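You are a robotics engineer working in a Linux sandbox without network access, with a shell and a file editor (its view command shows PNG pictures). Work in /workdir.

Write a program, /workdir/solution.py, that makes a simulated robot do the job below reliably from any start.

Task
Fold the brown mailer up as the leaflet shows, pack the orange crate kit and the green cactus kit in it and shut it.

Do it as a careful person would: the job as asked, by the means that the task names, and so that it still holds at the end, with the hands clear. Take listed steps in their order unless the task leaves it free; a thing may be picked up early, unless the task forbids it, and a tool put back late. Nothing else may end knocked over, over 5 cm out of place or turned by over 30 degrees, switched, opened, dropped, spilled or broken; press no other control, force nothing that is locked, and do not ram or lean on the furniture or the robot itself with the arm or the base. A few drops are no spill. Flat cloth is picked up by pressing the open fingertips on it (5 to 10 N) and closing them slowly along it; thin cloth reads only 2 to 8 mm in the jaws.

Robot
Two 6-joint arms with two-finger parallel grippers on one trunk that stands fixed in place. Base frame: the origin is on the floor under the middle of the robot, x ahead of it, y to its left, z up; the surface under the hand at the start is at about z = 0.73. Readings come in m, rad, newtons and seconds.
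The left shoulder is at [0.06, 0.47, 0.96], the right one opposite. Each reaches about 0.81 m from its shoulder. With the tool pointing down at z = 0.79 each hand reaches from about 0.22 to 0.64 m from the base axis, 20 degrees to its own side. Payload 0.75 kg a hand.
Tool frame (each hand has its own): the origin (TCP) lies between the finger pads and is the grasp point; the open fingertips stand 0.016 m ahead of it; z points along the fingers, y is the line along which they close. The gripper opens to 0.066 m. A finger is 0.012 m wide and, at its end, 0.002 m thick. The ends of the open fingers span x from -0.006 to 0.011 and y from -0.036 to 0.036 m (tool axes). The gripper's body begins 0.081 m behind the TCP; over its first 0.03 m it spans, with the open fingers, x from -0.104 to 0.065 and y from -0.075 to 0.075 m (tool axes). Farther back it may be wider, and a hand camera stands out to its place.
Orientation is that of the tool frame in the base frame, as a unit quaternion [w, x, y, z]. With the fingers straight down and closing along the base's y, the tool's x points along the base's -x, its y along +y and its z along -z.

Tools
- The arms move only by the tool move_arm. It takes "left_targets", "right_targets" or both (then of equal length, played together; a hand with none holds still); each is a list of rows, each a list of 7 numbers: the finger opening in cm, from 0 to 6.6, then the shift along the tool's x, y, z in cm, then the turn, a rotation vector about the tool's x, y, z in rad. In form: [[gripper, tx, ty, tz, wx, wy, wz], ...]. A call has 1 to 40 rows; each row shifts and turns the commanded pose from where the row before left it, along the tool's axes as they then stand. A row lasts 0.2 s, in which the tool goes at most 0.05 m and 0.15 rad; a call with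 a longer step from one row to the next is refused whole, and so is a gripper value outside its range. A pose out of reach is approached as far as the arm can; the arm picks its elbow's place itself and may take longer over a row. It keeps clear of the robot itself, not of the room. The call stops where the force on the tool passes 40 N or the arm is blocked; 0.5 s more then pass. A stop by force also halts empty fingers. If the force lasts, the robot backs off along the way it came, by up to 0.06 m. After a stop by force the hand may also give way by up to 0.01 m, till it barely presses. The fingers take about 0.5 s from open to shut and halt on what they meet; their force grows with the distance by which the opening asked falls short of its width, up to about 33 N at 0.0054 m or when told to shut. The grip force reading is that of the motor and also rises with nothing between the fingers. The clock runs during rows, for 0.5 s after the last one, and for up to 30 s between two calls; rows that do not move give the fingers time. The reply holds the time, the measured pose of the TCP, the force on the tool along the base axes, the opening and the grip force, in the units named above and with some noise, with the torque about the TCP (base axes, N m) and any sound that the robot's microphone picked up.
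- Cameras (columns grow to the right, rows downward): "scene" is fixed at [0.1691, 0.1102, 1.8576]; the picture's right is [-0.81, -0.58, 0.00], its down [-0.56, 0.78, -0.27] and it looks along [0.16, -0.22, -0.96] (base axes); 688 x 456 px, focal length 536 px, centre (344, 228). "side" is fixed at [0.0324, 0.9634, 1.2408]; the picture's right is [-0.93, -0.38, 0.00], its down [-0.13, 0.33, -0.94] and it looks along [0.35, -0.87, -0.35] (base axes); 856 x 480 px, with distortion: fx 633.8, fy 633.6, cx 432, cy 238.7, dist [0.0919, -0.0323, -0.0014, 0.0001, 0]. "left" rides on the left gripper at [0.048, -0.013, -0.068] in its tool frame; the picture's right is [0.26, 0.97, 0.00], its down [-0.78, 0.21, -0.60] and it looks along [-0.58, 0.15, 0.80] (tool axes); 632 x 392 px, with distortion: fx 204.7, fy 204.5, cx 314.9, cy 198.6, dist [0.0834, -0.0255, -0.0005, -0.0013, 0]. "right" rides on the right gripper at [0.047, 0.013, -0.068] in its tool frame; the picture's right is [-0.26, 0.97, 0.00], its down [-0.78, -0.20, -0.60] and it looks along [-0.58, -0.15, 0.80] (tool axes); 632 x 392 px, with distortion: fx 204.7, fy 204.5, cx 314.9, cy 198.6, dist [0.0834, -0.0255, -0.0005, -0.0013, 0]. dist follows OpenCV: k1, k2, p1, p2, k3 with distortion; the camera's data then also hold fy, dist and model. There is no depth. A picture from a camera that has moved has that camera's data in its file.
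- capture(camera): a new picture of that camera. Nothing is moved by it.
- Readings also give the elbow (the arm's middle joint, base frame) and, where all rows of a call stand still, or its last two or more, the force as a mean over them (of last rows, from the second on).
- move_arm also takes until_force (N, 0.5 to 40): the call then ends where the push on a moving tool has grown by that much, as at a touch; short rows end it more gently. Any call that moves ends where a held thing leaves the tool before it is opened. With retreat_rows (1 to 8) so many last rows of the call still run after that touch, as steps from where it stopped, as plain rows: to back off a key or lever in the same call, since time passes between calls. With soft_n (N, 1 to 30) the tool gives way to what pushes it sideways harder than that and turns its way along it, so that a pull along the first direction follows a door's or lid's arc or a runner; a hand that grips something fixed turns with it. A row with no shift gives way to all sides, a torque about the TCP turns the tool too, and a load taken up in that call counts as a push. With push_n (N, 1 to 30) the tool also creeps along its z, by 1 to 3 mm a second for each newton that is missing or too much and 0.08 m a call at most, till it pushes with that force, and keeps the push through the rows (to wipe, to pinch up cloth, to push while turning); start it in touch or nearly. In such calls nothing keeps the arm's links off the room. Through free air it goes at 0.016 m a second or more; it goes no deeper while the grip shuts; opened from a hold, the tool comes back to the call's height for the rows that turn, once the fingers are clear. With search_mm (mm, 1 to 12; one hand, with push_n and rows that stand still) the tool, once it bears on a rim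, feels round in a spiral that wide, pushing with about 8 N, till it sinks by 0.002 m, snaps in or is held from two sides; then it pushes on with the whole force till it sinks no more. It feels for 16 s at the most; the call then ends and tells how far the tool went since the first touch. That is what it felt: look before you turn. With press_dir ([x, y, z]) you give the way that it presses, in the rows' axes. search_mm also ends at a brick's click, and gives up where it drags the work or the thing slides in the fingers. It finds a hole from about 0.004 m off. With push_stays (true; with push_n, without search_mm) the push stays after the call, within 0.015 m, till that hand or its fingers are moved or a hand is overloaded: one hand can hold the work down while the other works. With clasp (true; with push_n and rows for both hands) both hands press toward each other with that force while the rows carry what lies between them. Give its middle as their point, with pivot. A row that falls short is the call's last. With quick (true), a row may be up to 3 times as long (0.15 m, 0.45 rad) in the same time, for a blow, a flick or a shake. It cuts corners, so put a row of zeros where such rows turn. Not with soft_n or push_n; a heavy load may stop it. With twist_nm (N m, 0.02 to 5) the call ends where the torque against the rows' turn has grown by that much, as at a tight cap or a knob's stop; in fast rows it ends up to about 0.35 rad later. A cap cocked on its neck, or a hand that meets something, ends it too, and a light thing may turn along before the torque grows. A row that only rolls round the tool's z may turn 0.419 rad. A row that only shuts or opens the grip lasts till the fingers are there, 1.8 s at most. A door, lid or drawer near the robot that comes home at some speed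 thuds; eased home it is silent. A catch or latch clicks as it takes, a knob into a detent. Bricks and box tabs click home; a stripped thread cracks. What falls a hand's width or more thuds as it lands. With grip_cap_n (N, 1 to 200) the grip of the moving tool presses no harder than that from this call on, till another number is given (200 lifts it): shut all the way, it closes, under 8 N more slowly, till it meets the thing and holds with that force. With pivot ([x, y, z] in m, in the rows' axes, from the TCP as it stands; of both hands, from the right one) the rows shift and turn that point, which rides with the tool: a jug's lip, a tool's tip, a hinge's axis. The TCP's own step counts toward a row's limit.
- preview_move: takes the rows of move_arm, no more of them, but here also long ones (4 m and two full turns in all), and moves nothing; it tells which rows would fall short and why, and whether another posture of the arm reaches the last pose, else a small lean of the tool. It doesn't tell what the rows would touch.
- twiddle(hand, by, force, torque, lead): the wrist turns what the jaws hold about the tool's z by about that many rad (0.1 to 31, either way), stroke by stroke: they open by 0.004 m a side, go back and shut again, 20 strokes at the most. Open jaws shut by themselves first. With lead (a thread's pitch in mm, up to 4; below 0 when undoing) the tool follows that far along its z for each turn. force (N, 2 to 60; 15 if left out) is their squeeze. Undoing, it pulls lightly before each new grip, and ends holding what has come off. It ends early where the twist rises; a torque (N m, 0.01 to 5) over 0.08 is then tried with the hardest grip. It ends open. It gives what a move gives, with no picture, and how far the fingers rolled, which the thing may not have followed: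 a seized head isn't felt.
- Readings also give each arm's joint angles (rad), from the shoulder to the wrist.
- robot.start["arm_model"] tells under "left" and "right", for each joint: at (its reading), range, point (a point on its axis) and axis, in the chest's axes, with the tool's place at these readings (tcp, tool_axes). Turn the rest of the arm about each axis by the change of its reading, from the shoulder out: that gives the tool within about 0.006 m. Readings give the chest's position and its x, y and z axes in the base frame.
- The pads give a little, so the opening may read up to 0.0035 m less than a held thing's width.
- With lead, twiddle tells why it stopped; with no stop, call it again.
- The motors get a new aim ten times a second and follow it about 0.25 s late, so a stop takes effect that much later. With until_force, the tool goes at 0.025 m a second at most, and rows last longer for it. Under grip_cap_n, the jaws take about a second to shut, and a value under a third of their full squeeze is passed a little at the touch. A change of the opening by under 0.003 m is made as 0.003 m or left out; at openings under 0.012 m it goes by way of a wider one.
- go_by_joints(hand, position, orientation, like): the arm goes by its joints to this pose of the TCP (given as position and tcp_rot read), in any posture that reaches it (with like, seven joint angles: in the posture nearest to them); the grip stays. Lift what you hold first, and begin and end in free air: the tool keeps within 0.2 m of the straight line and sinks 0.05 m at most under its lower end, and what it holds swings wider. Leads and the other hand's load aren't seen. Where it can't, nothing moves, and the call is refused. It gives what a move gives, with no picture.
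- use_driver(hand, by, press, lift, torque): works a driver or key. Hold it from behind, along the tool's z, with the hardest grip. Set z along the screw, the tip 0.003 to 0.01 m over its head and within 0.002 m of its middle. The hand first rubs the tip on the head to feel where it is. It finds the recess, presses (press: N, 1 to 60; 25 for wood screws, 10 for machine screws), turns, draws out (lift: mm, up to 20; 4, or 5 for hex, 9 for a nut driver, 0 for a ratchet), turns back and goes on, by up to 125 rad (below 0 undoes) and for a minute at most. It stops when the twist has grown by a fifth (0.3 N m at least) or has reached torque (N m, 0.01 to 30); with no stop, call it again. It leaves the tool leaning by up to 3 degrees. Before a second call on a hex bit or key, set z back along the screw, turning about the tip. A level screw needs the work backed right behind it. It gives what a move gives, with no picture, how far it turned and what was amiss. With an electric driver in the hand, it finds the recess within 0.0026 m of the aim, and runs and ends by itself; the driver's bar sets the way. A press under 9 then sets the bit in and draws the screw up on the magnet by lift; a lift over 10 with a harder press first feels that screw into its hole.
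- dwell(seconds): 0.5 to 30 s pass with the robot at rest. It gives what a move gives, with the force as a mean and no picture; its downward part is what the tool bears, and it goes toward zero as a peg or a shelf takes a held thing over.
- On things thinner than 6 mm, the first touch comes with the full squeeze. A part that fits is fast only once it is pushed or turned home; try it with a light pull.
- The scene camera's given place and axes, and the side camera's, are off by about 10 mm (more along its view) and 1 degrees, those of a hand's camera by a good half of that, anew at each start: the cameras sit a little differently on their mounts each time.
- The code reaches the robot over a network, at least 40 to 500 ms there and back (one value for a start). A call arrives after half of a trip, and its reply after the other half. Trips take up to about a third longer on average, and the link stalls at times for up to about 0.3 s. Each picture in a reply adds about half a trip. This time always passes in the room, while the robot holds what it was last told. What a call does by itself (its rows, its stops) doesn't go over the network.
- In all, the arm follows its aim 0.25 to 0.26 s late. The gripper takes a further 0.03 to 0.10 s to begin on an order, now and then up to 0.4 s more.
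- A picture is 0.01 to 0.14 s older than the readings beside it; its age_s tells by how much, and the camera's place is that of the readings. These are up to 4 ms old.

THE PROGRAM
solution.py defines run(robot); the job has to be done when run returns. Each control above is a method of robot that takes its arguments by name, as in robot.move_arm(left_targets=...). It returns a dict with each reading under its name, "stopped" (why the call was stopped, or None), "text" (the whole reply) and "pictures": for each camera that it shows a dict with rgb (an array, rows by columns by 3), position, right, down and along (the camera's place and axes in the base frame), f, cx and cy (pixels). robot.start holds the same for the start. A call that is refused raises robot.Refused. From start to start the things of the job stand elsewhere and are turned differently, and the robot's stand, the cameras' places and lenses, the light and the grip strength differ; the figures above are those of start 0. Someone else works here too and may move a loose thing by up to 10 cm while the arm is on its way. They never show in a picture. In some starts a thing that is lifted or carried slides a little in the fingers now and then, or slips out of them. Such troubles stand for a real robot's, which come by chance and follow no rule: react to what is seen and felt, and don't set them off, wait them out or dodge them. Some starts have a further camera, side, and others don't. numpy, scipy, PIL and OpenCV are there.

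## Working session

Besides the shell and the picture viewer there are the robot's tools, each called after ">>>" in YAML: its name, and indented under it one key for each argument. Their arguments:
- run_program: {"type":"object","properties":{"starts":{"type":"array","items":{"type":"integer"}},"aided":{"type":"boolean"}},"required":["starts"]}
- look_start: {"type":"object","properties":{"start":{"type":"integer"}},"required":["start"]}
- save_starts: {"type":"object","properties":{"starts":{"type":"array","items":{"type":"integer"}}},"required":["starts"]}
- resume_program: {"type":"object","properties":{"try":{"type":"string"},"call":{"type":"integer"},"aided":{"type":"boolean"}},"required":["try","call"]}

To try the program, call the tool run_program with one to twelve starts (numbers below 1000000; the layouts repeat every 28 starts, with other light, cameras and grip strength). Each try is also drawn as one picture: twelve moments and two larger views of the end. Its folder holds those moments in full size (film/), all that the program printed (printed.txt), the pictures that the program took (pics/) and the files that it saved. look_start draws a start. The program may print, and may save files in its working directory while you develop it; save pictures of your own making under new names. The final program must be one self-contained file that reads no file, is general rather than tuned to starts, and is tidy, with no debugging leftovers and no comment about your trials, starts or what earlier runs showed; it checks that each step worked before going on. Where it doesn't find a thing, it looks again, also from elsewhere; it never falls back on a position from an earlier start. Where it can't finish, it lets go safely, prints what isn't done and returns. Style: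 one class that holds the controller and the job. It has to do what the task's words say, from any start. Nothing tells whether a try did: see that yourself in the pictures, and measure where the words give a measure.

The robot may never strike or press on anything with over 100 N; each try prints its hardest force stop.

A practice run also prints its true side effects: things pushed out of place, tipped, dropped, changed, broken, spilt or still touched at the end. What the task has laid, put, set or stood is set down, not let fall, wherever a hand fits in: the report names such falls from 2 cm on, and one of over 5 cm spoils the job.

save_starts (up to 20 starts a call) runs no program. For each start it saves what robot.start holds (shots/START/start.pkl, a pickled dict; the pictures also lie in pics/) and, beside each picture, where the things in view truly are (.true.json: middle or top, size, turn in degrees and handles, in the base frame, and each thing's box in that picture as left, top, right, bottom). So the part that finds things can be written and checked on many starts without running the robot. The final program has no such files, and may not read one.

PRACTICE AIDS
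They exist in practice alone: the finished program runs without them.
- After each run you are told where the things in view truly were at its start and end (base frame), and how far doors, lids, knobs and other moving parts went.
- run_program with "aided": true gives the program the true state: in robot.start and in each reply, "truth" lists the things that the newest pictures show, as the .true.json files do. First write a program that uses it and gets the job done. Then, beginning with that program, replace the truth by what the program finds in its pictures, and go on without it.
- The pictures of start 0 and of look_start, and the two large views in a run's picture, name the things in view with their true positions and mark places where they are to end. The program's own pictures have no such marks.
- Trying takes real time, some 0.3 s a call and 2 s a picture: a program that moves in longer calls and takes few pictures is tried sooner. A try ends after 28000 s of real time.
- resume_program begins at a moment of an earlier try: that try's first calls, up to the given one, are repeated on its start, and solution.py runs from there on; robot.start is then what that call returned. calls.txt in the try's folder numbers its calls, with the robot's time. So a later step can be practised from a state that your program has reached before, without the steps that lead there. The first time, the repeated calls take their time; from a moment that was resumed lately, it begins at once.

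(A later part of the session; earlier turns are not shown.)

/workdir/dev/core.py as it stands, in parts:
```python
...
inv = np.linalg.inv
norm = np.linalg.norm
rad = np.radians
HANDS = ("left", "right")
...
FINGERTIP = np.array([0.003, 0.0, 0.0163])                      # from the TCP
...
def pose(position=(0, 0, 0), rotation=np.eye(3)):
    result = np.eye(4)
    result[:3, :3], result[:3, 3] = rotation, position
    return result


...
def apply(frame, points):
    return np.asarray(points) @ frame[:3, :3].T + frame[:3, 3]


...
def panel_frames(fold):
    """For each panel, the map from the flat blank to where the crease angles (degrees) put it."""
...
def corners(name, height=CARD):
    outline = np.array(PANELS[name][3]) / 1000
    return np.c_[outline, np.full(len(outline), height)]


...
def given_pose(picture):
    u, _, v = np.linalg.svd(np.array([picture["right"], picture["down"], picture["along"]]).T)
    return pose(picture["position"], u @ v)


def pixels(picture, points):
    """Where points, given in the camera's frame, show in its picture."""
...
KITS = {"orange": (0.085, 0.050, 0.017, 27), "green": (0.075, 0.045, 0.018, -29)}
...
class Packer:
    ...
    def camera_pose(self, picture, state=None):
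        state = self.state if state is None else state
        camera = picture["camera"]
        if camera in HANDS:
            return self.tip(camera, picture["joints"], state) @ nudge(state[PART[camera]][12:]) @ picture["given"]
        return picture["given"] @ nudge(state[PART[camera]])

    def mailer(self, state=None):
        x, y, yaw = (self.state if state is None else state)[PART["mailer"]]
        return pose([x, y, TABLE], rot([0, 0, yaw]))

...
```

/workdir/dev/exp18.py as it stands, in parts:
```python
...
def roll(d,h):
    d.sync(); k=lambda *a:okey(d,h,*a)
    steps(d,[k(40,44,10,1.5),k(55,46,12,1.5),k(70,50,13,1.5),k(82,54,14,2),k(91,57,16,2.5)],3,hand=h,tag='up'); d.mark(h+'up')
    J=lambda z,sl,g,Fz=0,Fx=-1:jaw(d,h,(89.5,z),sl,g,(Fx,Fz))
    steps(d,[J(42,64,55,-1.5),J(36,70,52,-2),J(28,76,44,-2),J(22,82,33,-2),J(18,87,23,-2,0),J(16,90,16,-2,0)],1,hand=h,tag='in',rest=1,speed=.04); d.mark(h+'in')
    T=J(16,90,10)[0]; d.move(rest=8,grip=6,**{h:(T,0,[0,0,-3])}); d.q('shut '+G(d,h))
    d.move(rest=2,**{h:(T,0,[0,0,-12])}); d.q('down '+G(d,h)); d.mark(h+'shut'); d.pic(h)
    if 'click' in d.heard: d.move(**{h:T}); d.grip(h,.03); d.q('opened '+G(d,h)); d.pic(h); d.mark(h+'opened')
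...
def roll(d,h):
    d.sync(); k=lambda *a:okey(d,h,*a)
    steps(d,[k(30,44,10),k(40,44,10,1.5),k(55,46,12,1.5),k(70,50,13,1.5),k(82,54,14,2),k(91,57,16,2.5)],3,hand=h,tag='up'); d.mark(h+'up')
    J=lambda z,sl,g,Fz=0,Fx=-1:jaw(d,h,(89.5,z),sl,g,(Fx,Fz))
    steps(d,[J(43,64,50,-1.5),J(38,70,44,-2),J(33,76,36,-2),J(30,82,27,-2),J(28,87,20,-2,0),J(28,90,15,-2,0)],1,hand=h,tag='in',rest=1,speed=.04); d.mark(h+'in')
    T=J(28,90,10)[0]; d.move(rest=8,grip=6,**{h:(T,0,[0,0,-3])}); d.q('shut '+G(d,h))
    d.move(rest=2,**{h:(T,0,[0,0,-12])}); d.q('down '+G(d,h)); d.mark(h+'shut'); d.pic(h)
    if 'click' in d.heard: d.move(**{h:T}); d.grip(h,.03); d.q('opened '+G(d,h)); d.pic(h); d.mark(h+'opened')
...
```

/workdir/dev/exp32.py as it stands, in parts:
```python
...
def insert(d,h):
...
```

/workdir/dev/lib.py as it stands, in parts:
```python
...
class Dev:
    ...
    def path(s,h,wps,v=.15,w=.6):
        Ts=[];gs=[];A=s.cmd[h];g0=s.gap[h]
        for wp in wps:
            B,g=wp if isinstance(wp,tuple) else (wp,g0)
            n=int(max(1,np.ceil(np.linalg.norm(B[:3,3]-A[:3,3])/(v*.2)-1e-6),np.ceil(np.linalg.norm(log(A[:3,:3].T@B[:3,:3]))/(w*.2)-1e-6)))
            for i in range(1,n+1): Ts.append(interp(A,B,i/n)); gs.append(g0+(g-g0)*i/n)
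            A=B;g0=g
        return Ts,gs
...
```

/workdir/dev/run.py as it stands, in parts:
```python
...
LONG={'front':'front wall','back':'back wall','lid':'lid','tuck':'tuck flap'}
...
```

View /workdir/tmp/a.png

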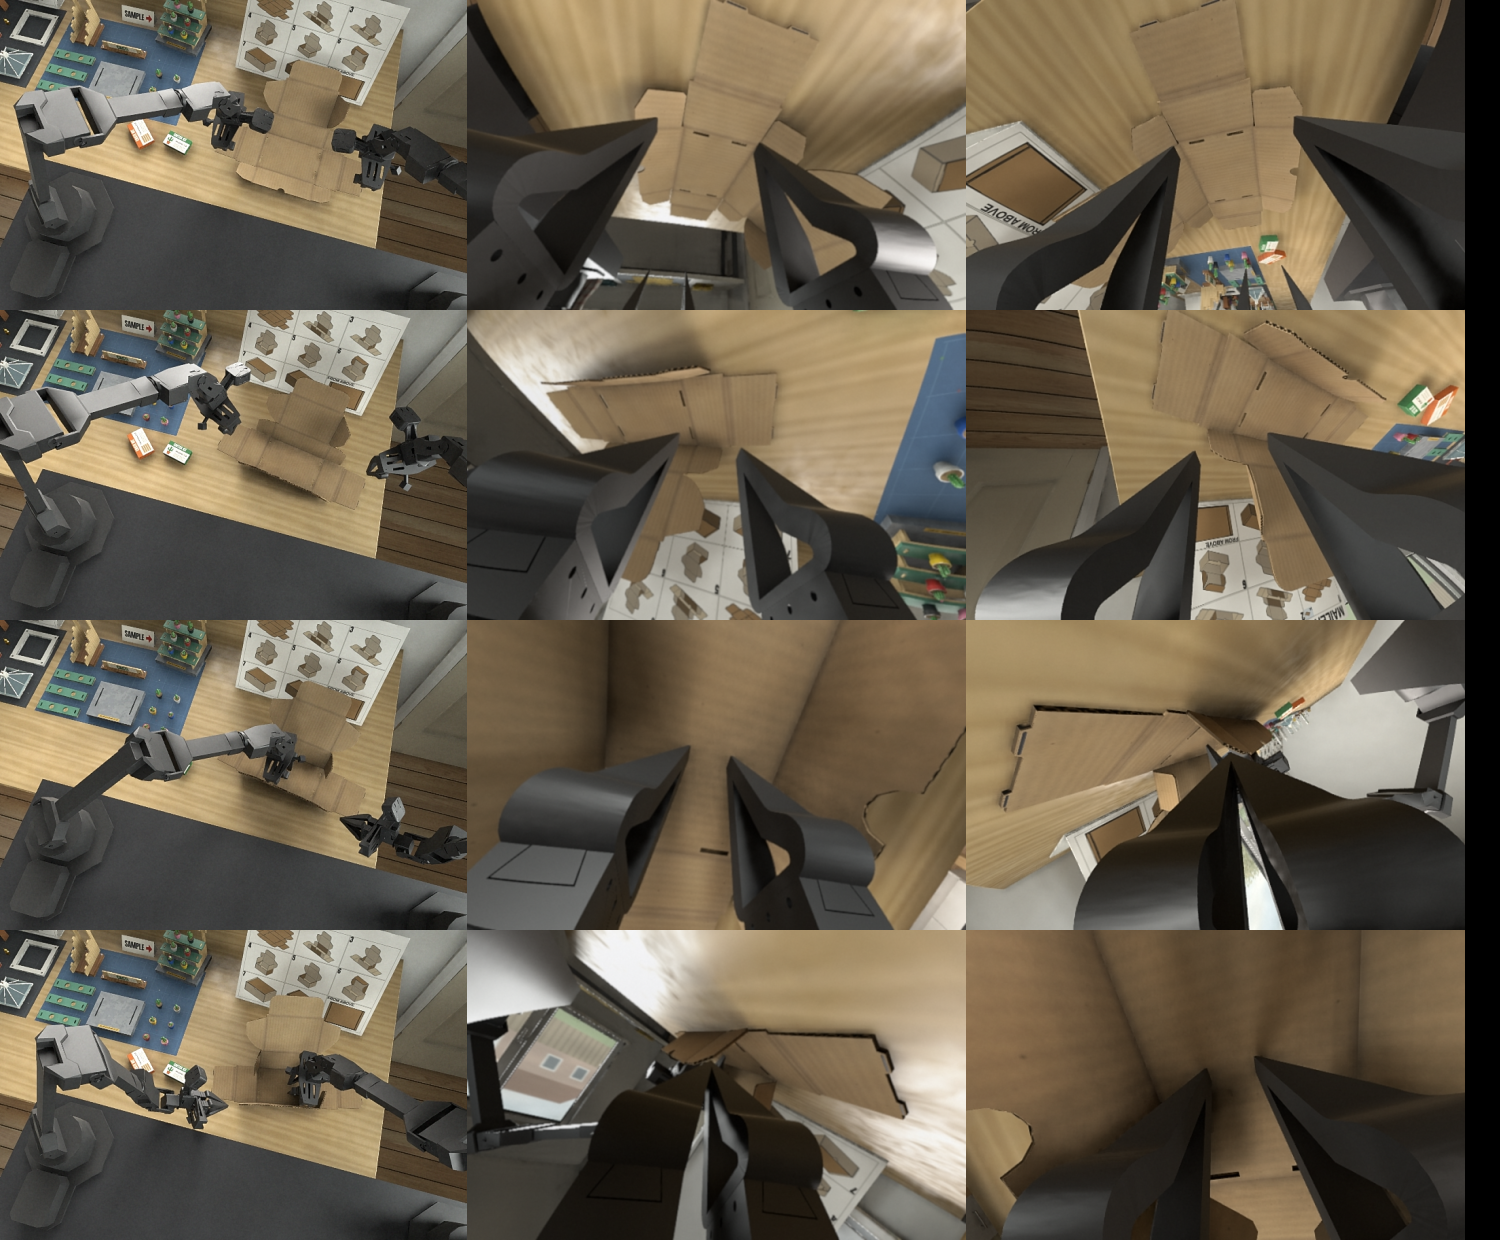

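```bash
cd /workdir && cat > dev/data.py <<'E'
"""recorded looks, for work on the tracker"""
import sys; sys.path.insert(0,'/workdir/dev')
from run import *
class Off(Packer):
    def __init__(s): pass
def looks(run,start):
    d=glob.glob(f'/workdir/runs/{int(run):03d}_start{start}')[0]; log,pics=pickle.load(open(d+'/log.pkl','rb')); out={}
    for p in pics:
        p['path']=d+'/'+p['file']
        if p['names'] is not None and not(p['names'] and p['names'][0] in KITS): out.setdefault(p['look'],[]).append(p)
    return out,pics
def load(p):
    p=dict(p); p['rgb']=cv2.imread(p['path'])[:,:,::-1].copy(); p['given']=given_pose(p); c=p['camera']; p['all joints']=p['joints']
    if c in HANDS: p['given']=inv(p['tcp'][c]@pose(FINGERTIP))@p['given']; p['joints']=p['joints'][c]
    return p
def offline(ps):
    p=ps[0]; d=Off(); d.state=p['state'].copy(); d.spread=p['spread'].copy(); d.fold=dict(p['fold']); d.shoulder=p['shoulder']; d.joints=dict(p['joints']); d.latched=set()
    d.readings={h+'_finger_gap':p['gaps'][h] for h in HANDS}; return d
def truth(ps):
    T={}
    for p in ps: T.update(p['truth'])
    m=T.get('brown mailer'); place=np.array([*m['centre'][:2],rad(m['yaw'])]) if m else None
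    return place,{n:T[l]['now'] for n,l in LONG.items() if l in T}
def overlay(d,p,zoom=3,size=(700,460),centre=(0,.02,.04),both=True,cam=None):
    cam=inv(d.camera_pose(p)) if cam is None else cam; c=pixels(p,apply(cam@d.mailer(),np.array(centre)))
    M=np.array([[zoom,0,size[0]/2-zoom*c[0]],[0,zoom,size[1]/2-zoom*c[1]]]); im=cv2.warpAffine(p['rgb'][:,:,::-1].copy(),M,size,flags=cv2.INTER_CUBIC); raw=im.copy()
    for n,F in panel_frames(d.fold).items():
        for z,col in((.003,(0,255,0)),(0,(255,0,0)))[:1+both]:
            o=corners(n,z); o=np.vstack([np.linspace(a,b,int(norm(a-b)/.006)+2) for a,b in zip(o,np.roll(o,-1,0))])
            X=apply(cam@d.mailer()@F,o)
            for u in pixels(p,X[X[:,2]>.01])@M[:,:2].T+M[:,2]:
                if 0<=u[0]<size[0] and 0<=u[1]<size[1]: cv2.circle(im,(int(u[0]*8),int(u[1]*8)),8,col,-1,cv2.LINE_AA,3)
    return raw,im
E
cat > tmp/v1.py <<'E'
import sys; sys.path.insert(0,'/workdir/dev')
from data import *
L,_=looks(83,133); ps=L[23]; d=offline(ps); pl,f=truth(ps); d.fold.update(f); d.state[-3:]=pl+[-.0004,-.0061,0]; ps=L[22]; d.joints=ps[0]['joints']; print(f)
rows=[np.hstack(overlay(d,load(ps[0]),2.6,centre=(0,.03,.07))),np.hstack(overlay(d,load(ps[2]),2,centre=(.08,-.02,0))),np.hstack(overlay(d,load(ps[1]),2,centre=(-.06,-.02,0)))]
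cv2.imwrite('tmp/a.png',np.vstack(rows))
E
python3 tmp/v1.py
```

```text
{'front': 73.7, 'back': 69.9, 'lid': -7.0, 'left outer': 0.0, 'left top': -0.1, 'left wing': 0.3, 'left front ear': -5.6, 'left back ear': -1.1, 'right outer': 0.0, 'right wing': 51.1, 'right front ear': -5.6, 'right back ear': -1.1}
```

View /workdir/tmp/a.png

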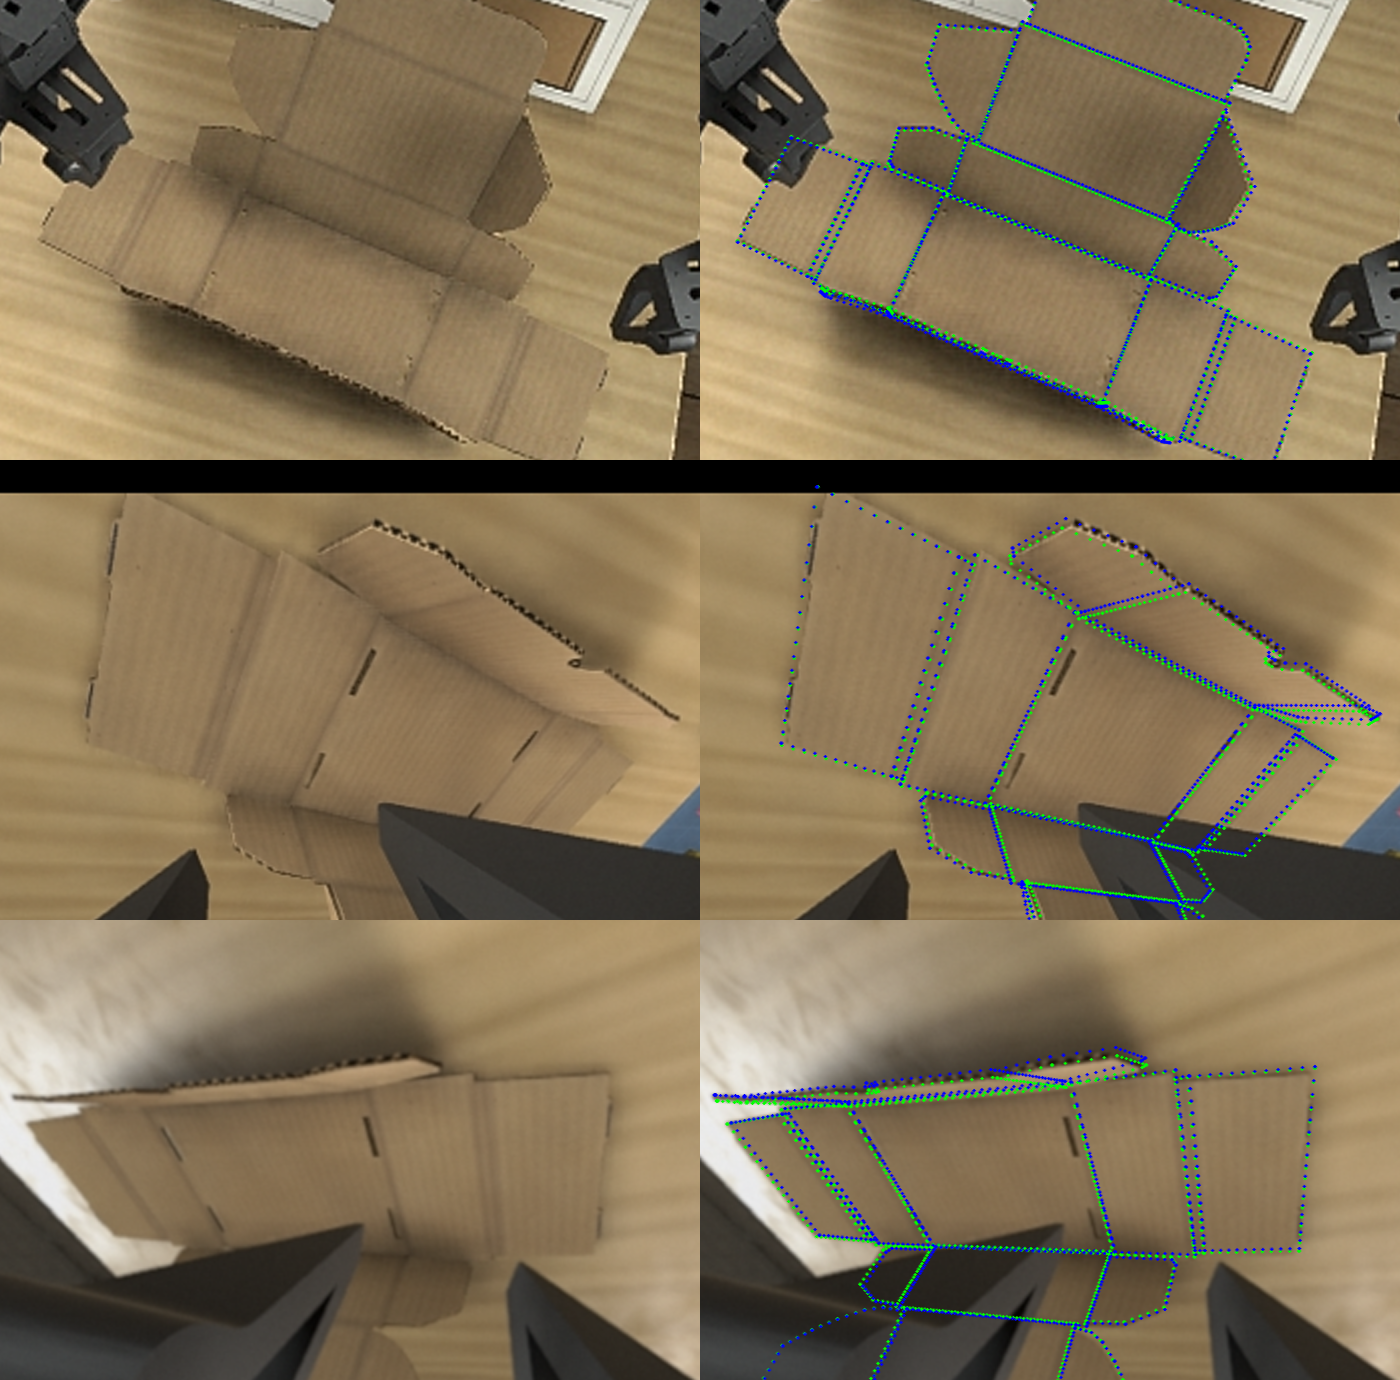

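```bash
cd /workdir && wc -l src/*.py && cat src/a_base.py src/b_mailer.py
```

```text
  125 src/a_base.py
   99 src/b_mailer.py
  129 src/c_vision.py
   11 src/l_init.py
  124 src/m_motion.py
  109 src/n_seeing.py
  154 src/o_hands.py
   88 src/p_blank.py
  112 src/q_kits.py
  175 src/r_walls.py
  132 src/s_sides.py
  100 src/v_lid.py
   39 src/x_job.py
 1397 total
import re

import cv2
import numpy as np
from scipy.spatial.transform import Rotation

inv = np.linalg.inv
norm = np.linalg.norm
rad = np.radians

HANDS = ("left", "right")
SIDE = {"left": -1, "right": 1}      # which end of the mailer a hand works at
OTHER = {"left": "right", "right": "left"}
TABLE = 0.73

# The arm: link lengths, and how its soft joints give and stick.
UPPER_ARM, FOREARM, HAND, UPPER_ARM_BEND = 0.3058, 0.3, 0.1998, 0.1974
FINGERTIP = np.array([0.003, 0.0, 0.0163])                      # from the TCP
GIVE = 1 / np.array([43.0, 265.0, 227.0, 78.0, 37.0, 10.4])     # rad per N m
STICK = np.array([5.5, 11.0, 9.0, 0.0, 4.0, 0.0]) / 1000        # rad
OPEN = 0.066
BODY = np.array([(-112, 0, -100), (-112, 0, -166), (60, 0, -80), (0, 75, -131), (0, -75, -131)]) / 1000
PLATE = (0.195, 0.85)                                           # the robot's own plate: up to this x and z


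def rot(vector):
    return cv2.Rodrigues(np.array(vector, float))[0]


def rotvec(matrix):
    return Rotation.from_matrix(matrix).as_rotvec()


def turn(axis, degrees):
    """Rotation about x, y or z (axis 0, 1 or 2)."""
    return rot(np.eye(3)[axis] * rad(degrees))


def facing(azimuth, slope, roll):
    """A tool that points toward an azimuth and down by a slope. At roll 0 its camera is underneath."""
    return turn(2, azimuth) @ turn(1, 90 + slope) @ turn(2, roll)


def pose(position=(0, 0, 0), rotation=np.eye(3)):
    result = np.eye(4)
    result[:3, :3], result[:3, 3] = rotation, position
    return result


def nudge(six):
    return pose(six[:3], rot(six[3:]))


def apply(frame, points):
    return np.asarray(points) @ frame[:3, :3].T + frame[:3, 3]


def shifted(frame, by):
    return pose(frame[:3, 3] + by, frame[:3, :3])


def between(a, b, share):
    swing = rotvec(a[:3, :3].T @ b[:3, :3])
    return pose(a[:3, 3] + share * (b - a)[:3, 3], a[:3, :3] @ rot(share * swing))


def apart(a, b):
    """Distance and angle between two poses."""
    return norm((b - a)[:3, 3]), norm(rotvec(a[:3, :3].T @ b[:3, :3]))


def unit(vector):
    return np.asarray(vector, float) / norm(vector)


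def mm(*values):
    return np.array(values, float) / 1000


def ray(degrees):
    return np.array([np.cos(rad(degrees)), np.sin(rad(degrees))])


def raised(frame, height):
    return shifted(frame, mm(0, 0, height))


def expect(condition, trouble):
    if not condition:
        raise RuntimeError(trouble)


def wrap(angle):
    return (angle + np.pi) % (2 * np.pi) - np.pi


def forward(q):
    """Pose of the fingertips' middle, from the shoulder, and its position Jacobian."""
    waist = rot([0, 0, q[0]])
    elbow = waist @ rot([0, q[1] + UPPER_ARM_BEND, 0]) @ [0, 0, UPPER_ARM]
    fore = waist @ rot([0, q[1] + q[2], 0])
    wrist = elbow + fore[:, 2] * FOREARM
    rolled = fore @ rot([0, 0, q[3]])
    tool = rolled @ rot([0, q[4], 0]) @ rot([0, 0, q[5]])
    tip = wrist + tool @ (FINGERTIP + [0, 0, HAND])
    axes = [waist[:, 2], waist[:, 1], waist[:, 1], fore[:, 2], rolled[:, 1], tool[:, 2]]
    levers = tip - np.array([np.zeros(3), np.zeros(3), elbow, wrist, wrist, wrist])
    return pose(tip, tool), np.cross(axes, levers).T


def inverse(tip, near=None):
    """Joint angles that give this fingertip pose: the wrist bent forward, or as near to `near` as can be."""
    tool = tip[:3, :3]
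    wrist = tip[:3, 3] - tool @ (FINGERTIP + [0, 0, HAND])
    cosine = (wrist @ wrist - UPPER_ARM ** 2 - FOREARM ** 2) / (2 * UPPER_ARM * FOREARM)
    bend = np.arccos(np.clip(cosine, -1, 1))
    lean = np.arctan2(norm(wrist[:2]), wrist[2]) - np.arctan2(
        FOREARM * np.sin(bend), UPPER_ARM + FOREARM * np.cos(bend))
    waist = np.arctan2(wrist[1], wrist[0])
    m = (rot([0, 0, waist]) @ rot([0, lean + bend, 0])).T @ tool
    angles = np.array([np.arctan2(m[1, 2], m[0, 2]), np.arccos(np.clip(m[2, 2], -1, 1)),
                       np.arctan2(m[2, 1], -m[2, 0])])
    flipped = wrap(angles * [1, -1, 1] + [np.pi, 0, np.pi])
    best = angles if near is None else min(angles, flipped, key=lambda a: np.abs(a - near[3:]).sum())
    return np.r_[waist, lean - UPPER_ARM_BEND, bend + UPPER_ARM_BEND, best]
# The mailer's own frame lies under the middle of its floor: x to the right, y to the lid.
# A panel: the panel it hangs on, a point and the axis of its crease, its outline in the flat blank (mm).
def mirrored(half):
    return half + [(-x, y) for x, y in half[::-1]]


def make_panels():
    panels = {
        "floor": (None, (0, 0), (0, 0), mirrored([(88, -56.5), (88, 56.5)])),
        "front": ("floor", (0, -56.5), (-1, 0),
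                  mirrored([(3, -109.5), (8, -112), (11, -120), (85, -120), (85, -56.5)])),
        "back": ("floor", (0, 56.5), (1, 0), mirrored([(85, 56.5), (85, 119.5)])),
        "lid": ("back", (0, 119.5), (1, 0), mirrored([(76.5, 119.5), (76.5, 229.5)])),
        "tuck": ("lid", (0, 229.5), (1, 0),
                 mirrored([(73, 229.5), (73, 264), (71, 274), (66, 280), (60, 284), (51, 286)])),
    }
    ear = [(85, 59.5), (134, 59.5), (138, 64), (138, 101), (113, 115), (85, 117)]
    wing = [(76.5, 122), (90, 124), (100, 130), (112, 142), (122, 154), (132, 169), (132, 203), (76.5, 222)]
    for hand, side in SIDE.items():
        for name, parent, outline in (
                ("outer", "floor", [(88, -57), (151, -57), (151, 57), (88, 57)]),
                ("top", hand + " outer", [(151, -53.5), (158, -53.5), (158, 53.5), (151, 53.5)]),
                ("inner", hand + " top", [(158, -53.5), (220, -50.5), (220, 50.5), (158, 53.5)]),
                ("front ear", "front", [(x, -y) for x, y in ear]),
                ("back ear", "back", ear),
                ("wing", "lid", wing)):
            panels[f"{hand} {name}"] = (parent, (side * outline[0][0], 0), (0, -side),
                                        [(side * x, y) for x, y in outline])
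    return panels


PANELS = make_panels()
CARD = 0.003
HINGE = np.array([56.5, 64.5])       # y and z of the lid's hinge in the finished box


def own(hand, name):
    """A panel's full name: of a pair, the one on this hand's side."""
    return name if name in PANELS else f"{hand} {name}"


def panel_frames(fold):
    """For each panel, the map from the flat blank to where the crease angles (degrees) put it."""
    frames = {}
    for name, (parent, point, axis, _) in PANELS.items():
        crease = mm(*point, 1.5)
        swing = pose(crease, rot(np.r_[axis, 0] * rad(fold.get(name, 0)))) @ pose(-crease)
        frames[name] = frames[parent] @ swing if parent else np.eye(4)
    return frames


def folded(name, point, fold):
    """Where a point of a panel (mm, in the flat blank) goes with these crease angles."""
    return apply(panel_frames(fold)[name], np.divide(point, 1000)) * 1000


def corners(name, height=CARD):
    outline = np.array(PANELS[name][3]) / 1000
    return np.c_[outline, np.full(len(outline), height)]


# The flat blank as it looks from above, on a grid.
CELL = 0.0015
GRID = np.dstack(np.meshgrid(np.arange(-170, 171) * CELL, np.arange(-100, 214) * CELL, CARD))


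def painted(outlines):
    """Share of each grid cell that these outlines (mm) cover."""
    fine = 4
    image = np.zeros((GRID.shape[0] * fine, GRID.shape[1] * fine), np.uint8)
    for outline in outlines:
        cells = (np.array(outline) / 1000 - GRID[0, 0, :2]) / CELL
        cv2.fillPoly(image, [np.round((cells * fine + (fine - 1) / 2) * 16).astype(np.int32)], 255, shift=4)
    return cv2.resize(image, GRID.shape[1::-1], interpolation=cv2.INTER_AREA).astype(np.float32) / 255


def blur(image, sigma):
    return cv2.GaussianBlur(image, (0, 0), sigma)


def make_template():
    """Pinkness and brightness of the blank: card is pinker than wood, creases and slots are dark."""
    def bar(x0, x1, y0, y1):
        return [(x0, y0), (x1, y0), (x1, y1), (x0, y1)]

    creases = [bar(-half, half, y - 2, y + 2) for half, y in ((88, -56.5), (88, 56.5), (77, 119.5), (73, 229.5))]
    slots, slits = [], []
    for s in (-1, 1):
        creases += [bar(s * x - 2, s * x + 2, y0, y1) for x, y0, y1 in (
            (88, -57, 57), (151, -55, 55), (158, -54, 54), (85, 59, 118), (85, -118, -59), (76.5, 122, 222))]
        for t in (-1, 1):
            slots.append(bar(s * 78.7, s * 83.3, t * 18, t * 42))
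            slits.append(bar(s * 86, s * 135, t * 57.3, t * 59.2))
    card = painted([panel[3] for panel in PANELS.values()] + slits)
    crease = blur(painted(creases), 1)
    return card + 0.5 * crease, -0.12 * crease - 0.5 * painted(slots + slits)


TEMPLATE = make_template()
```

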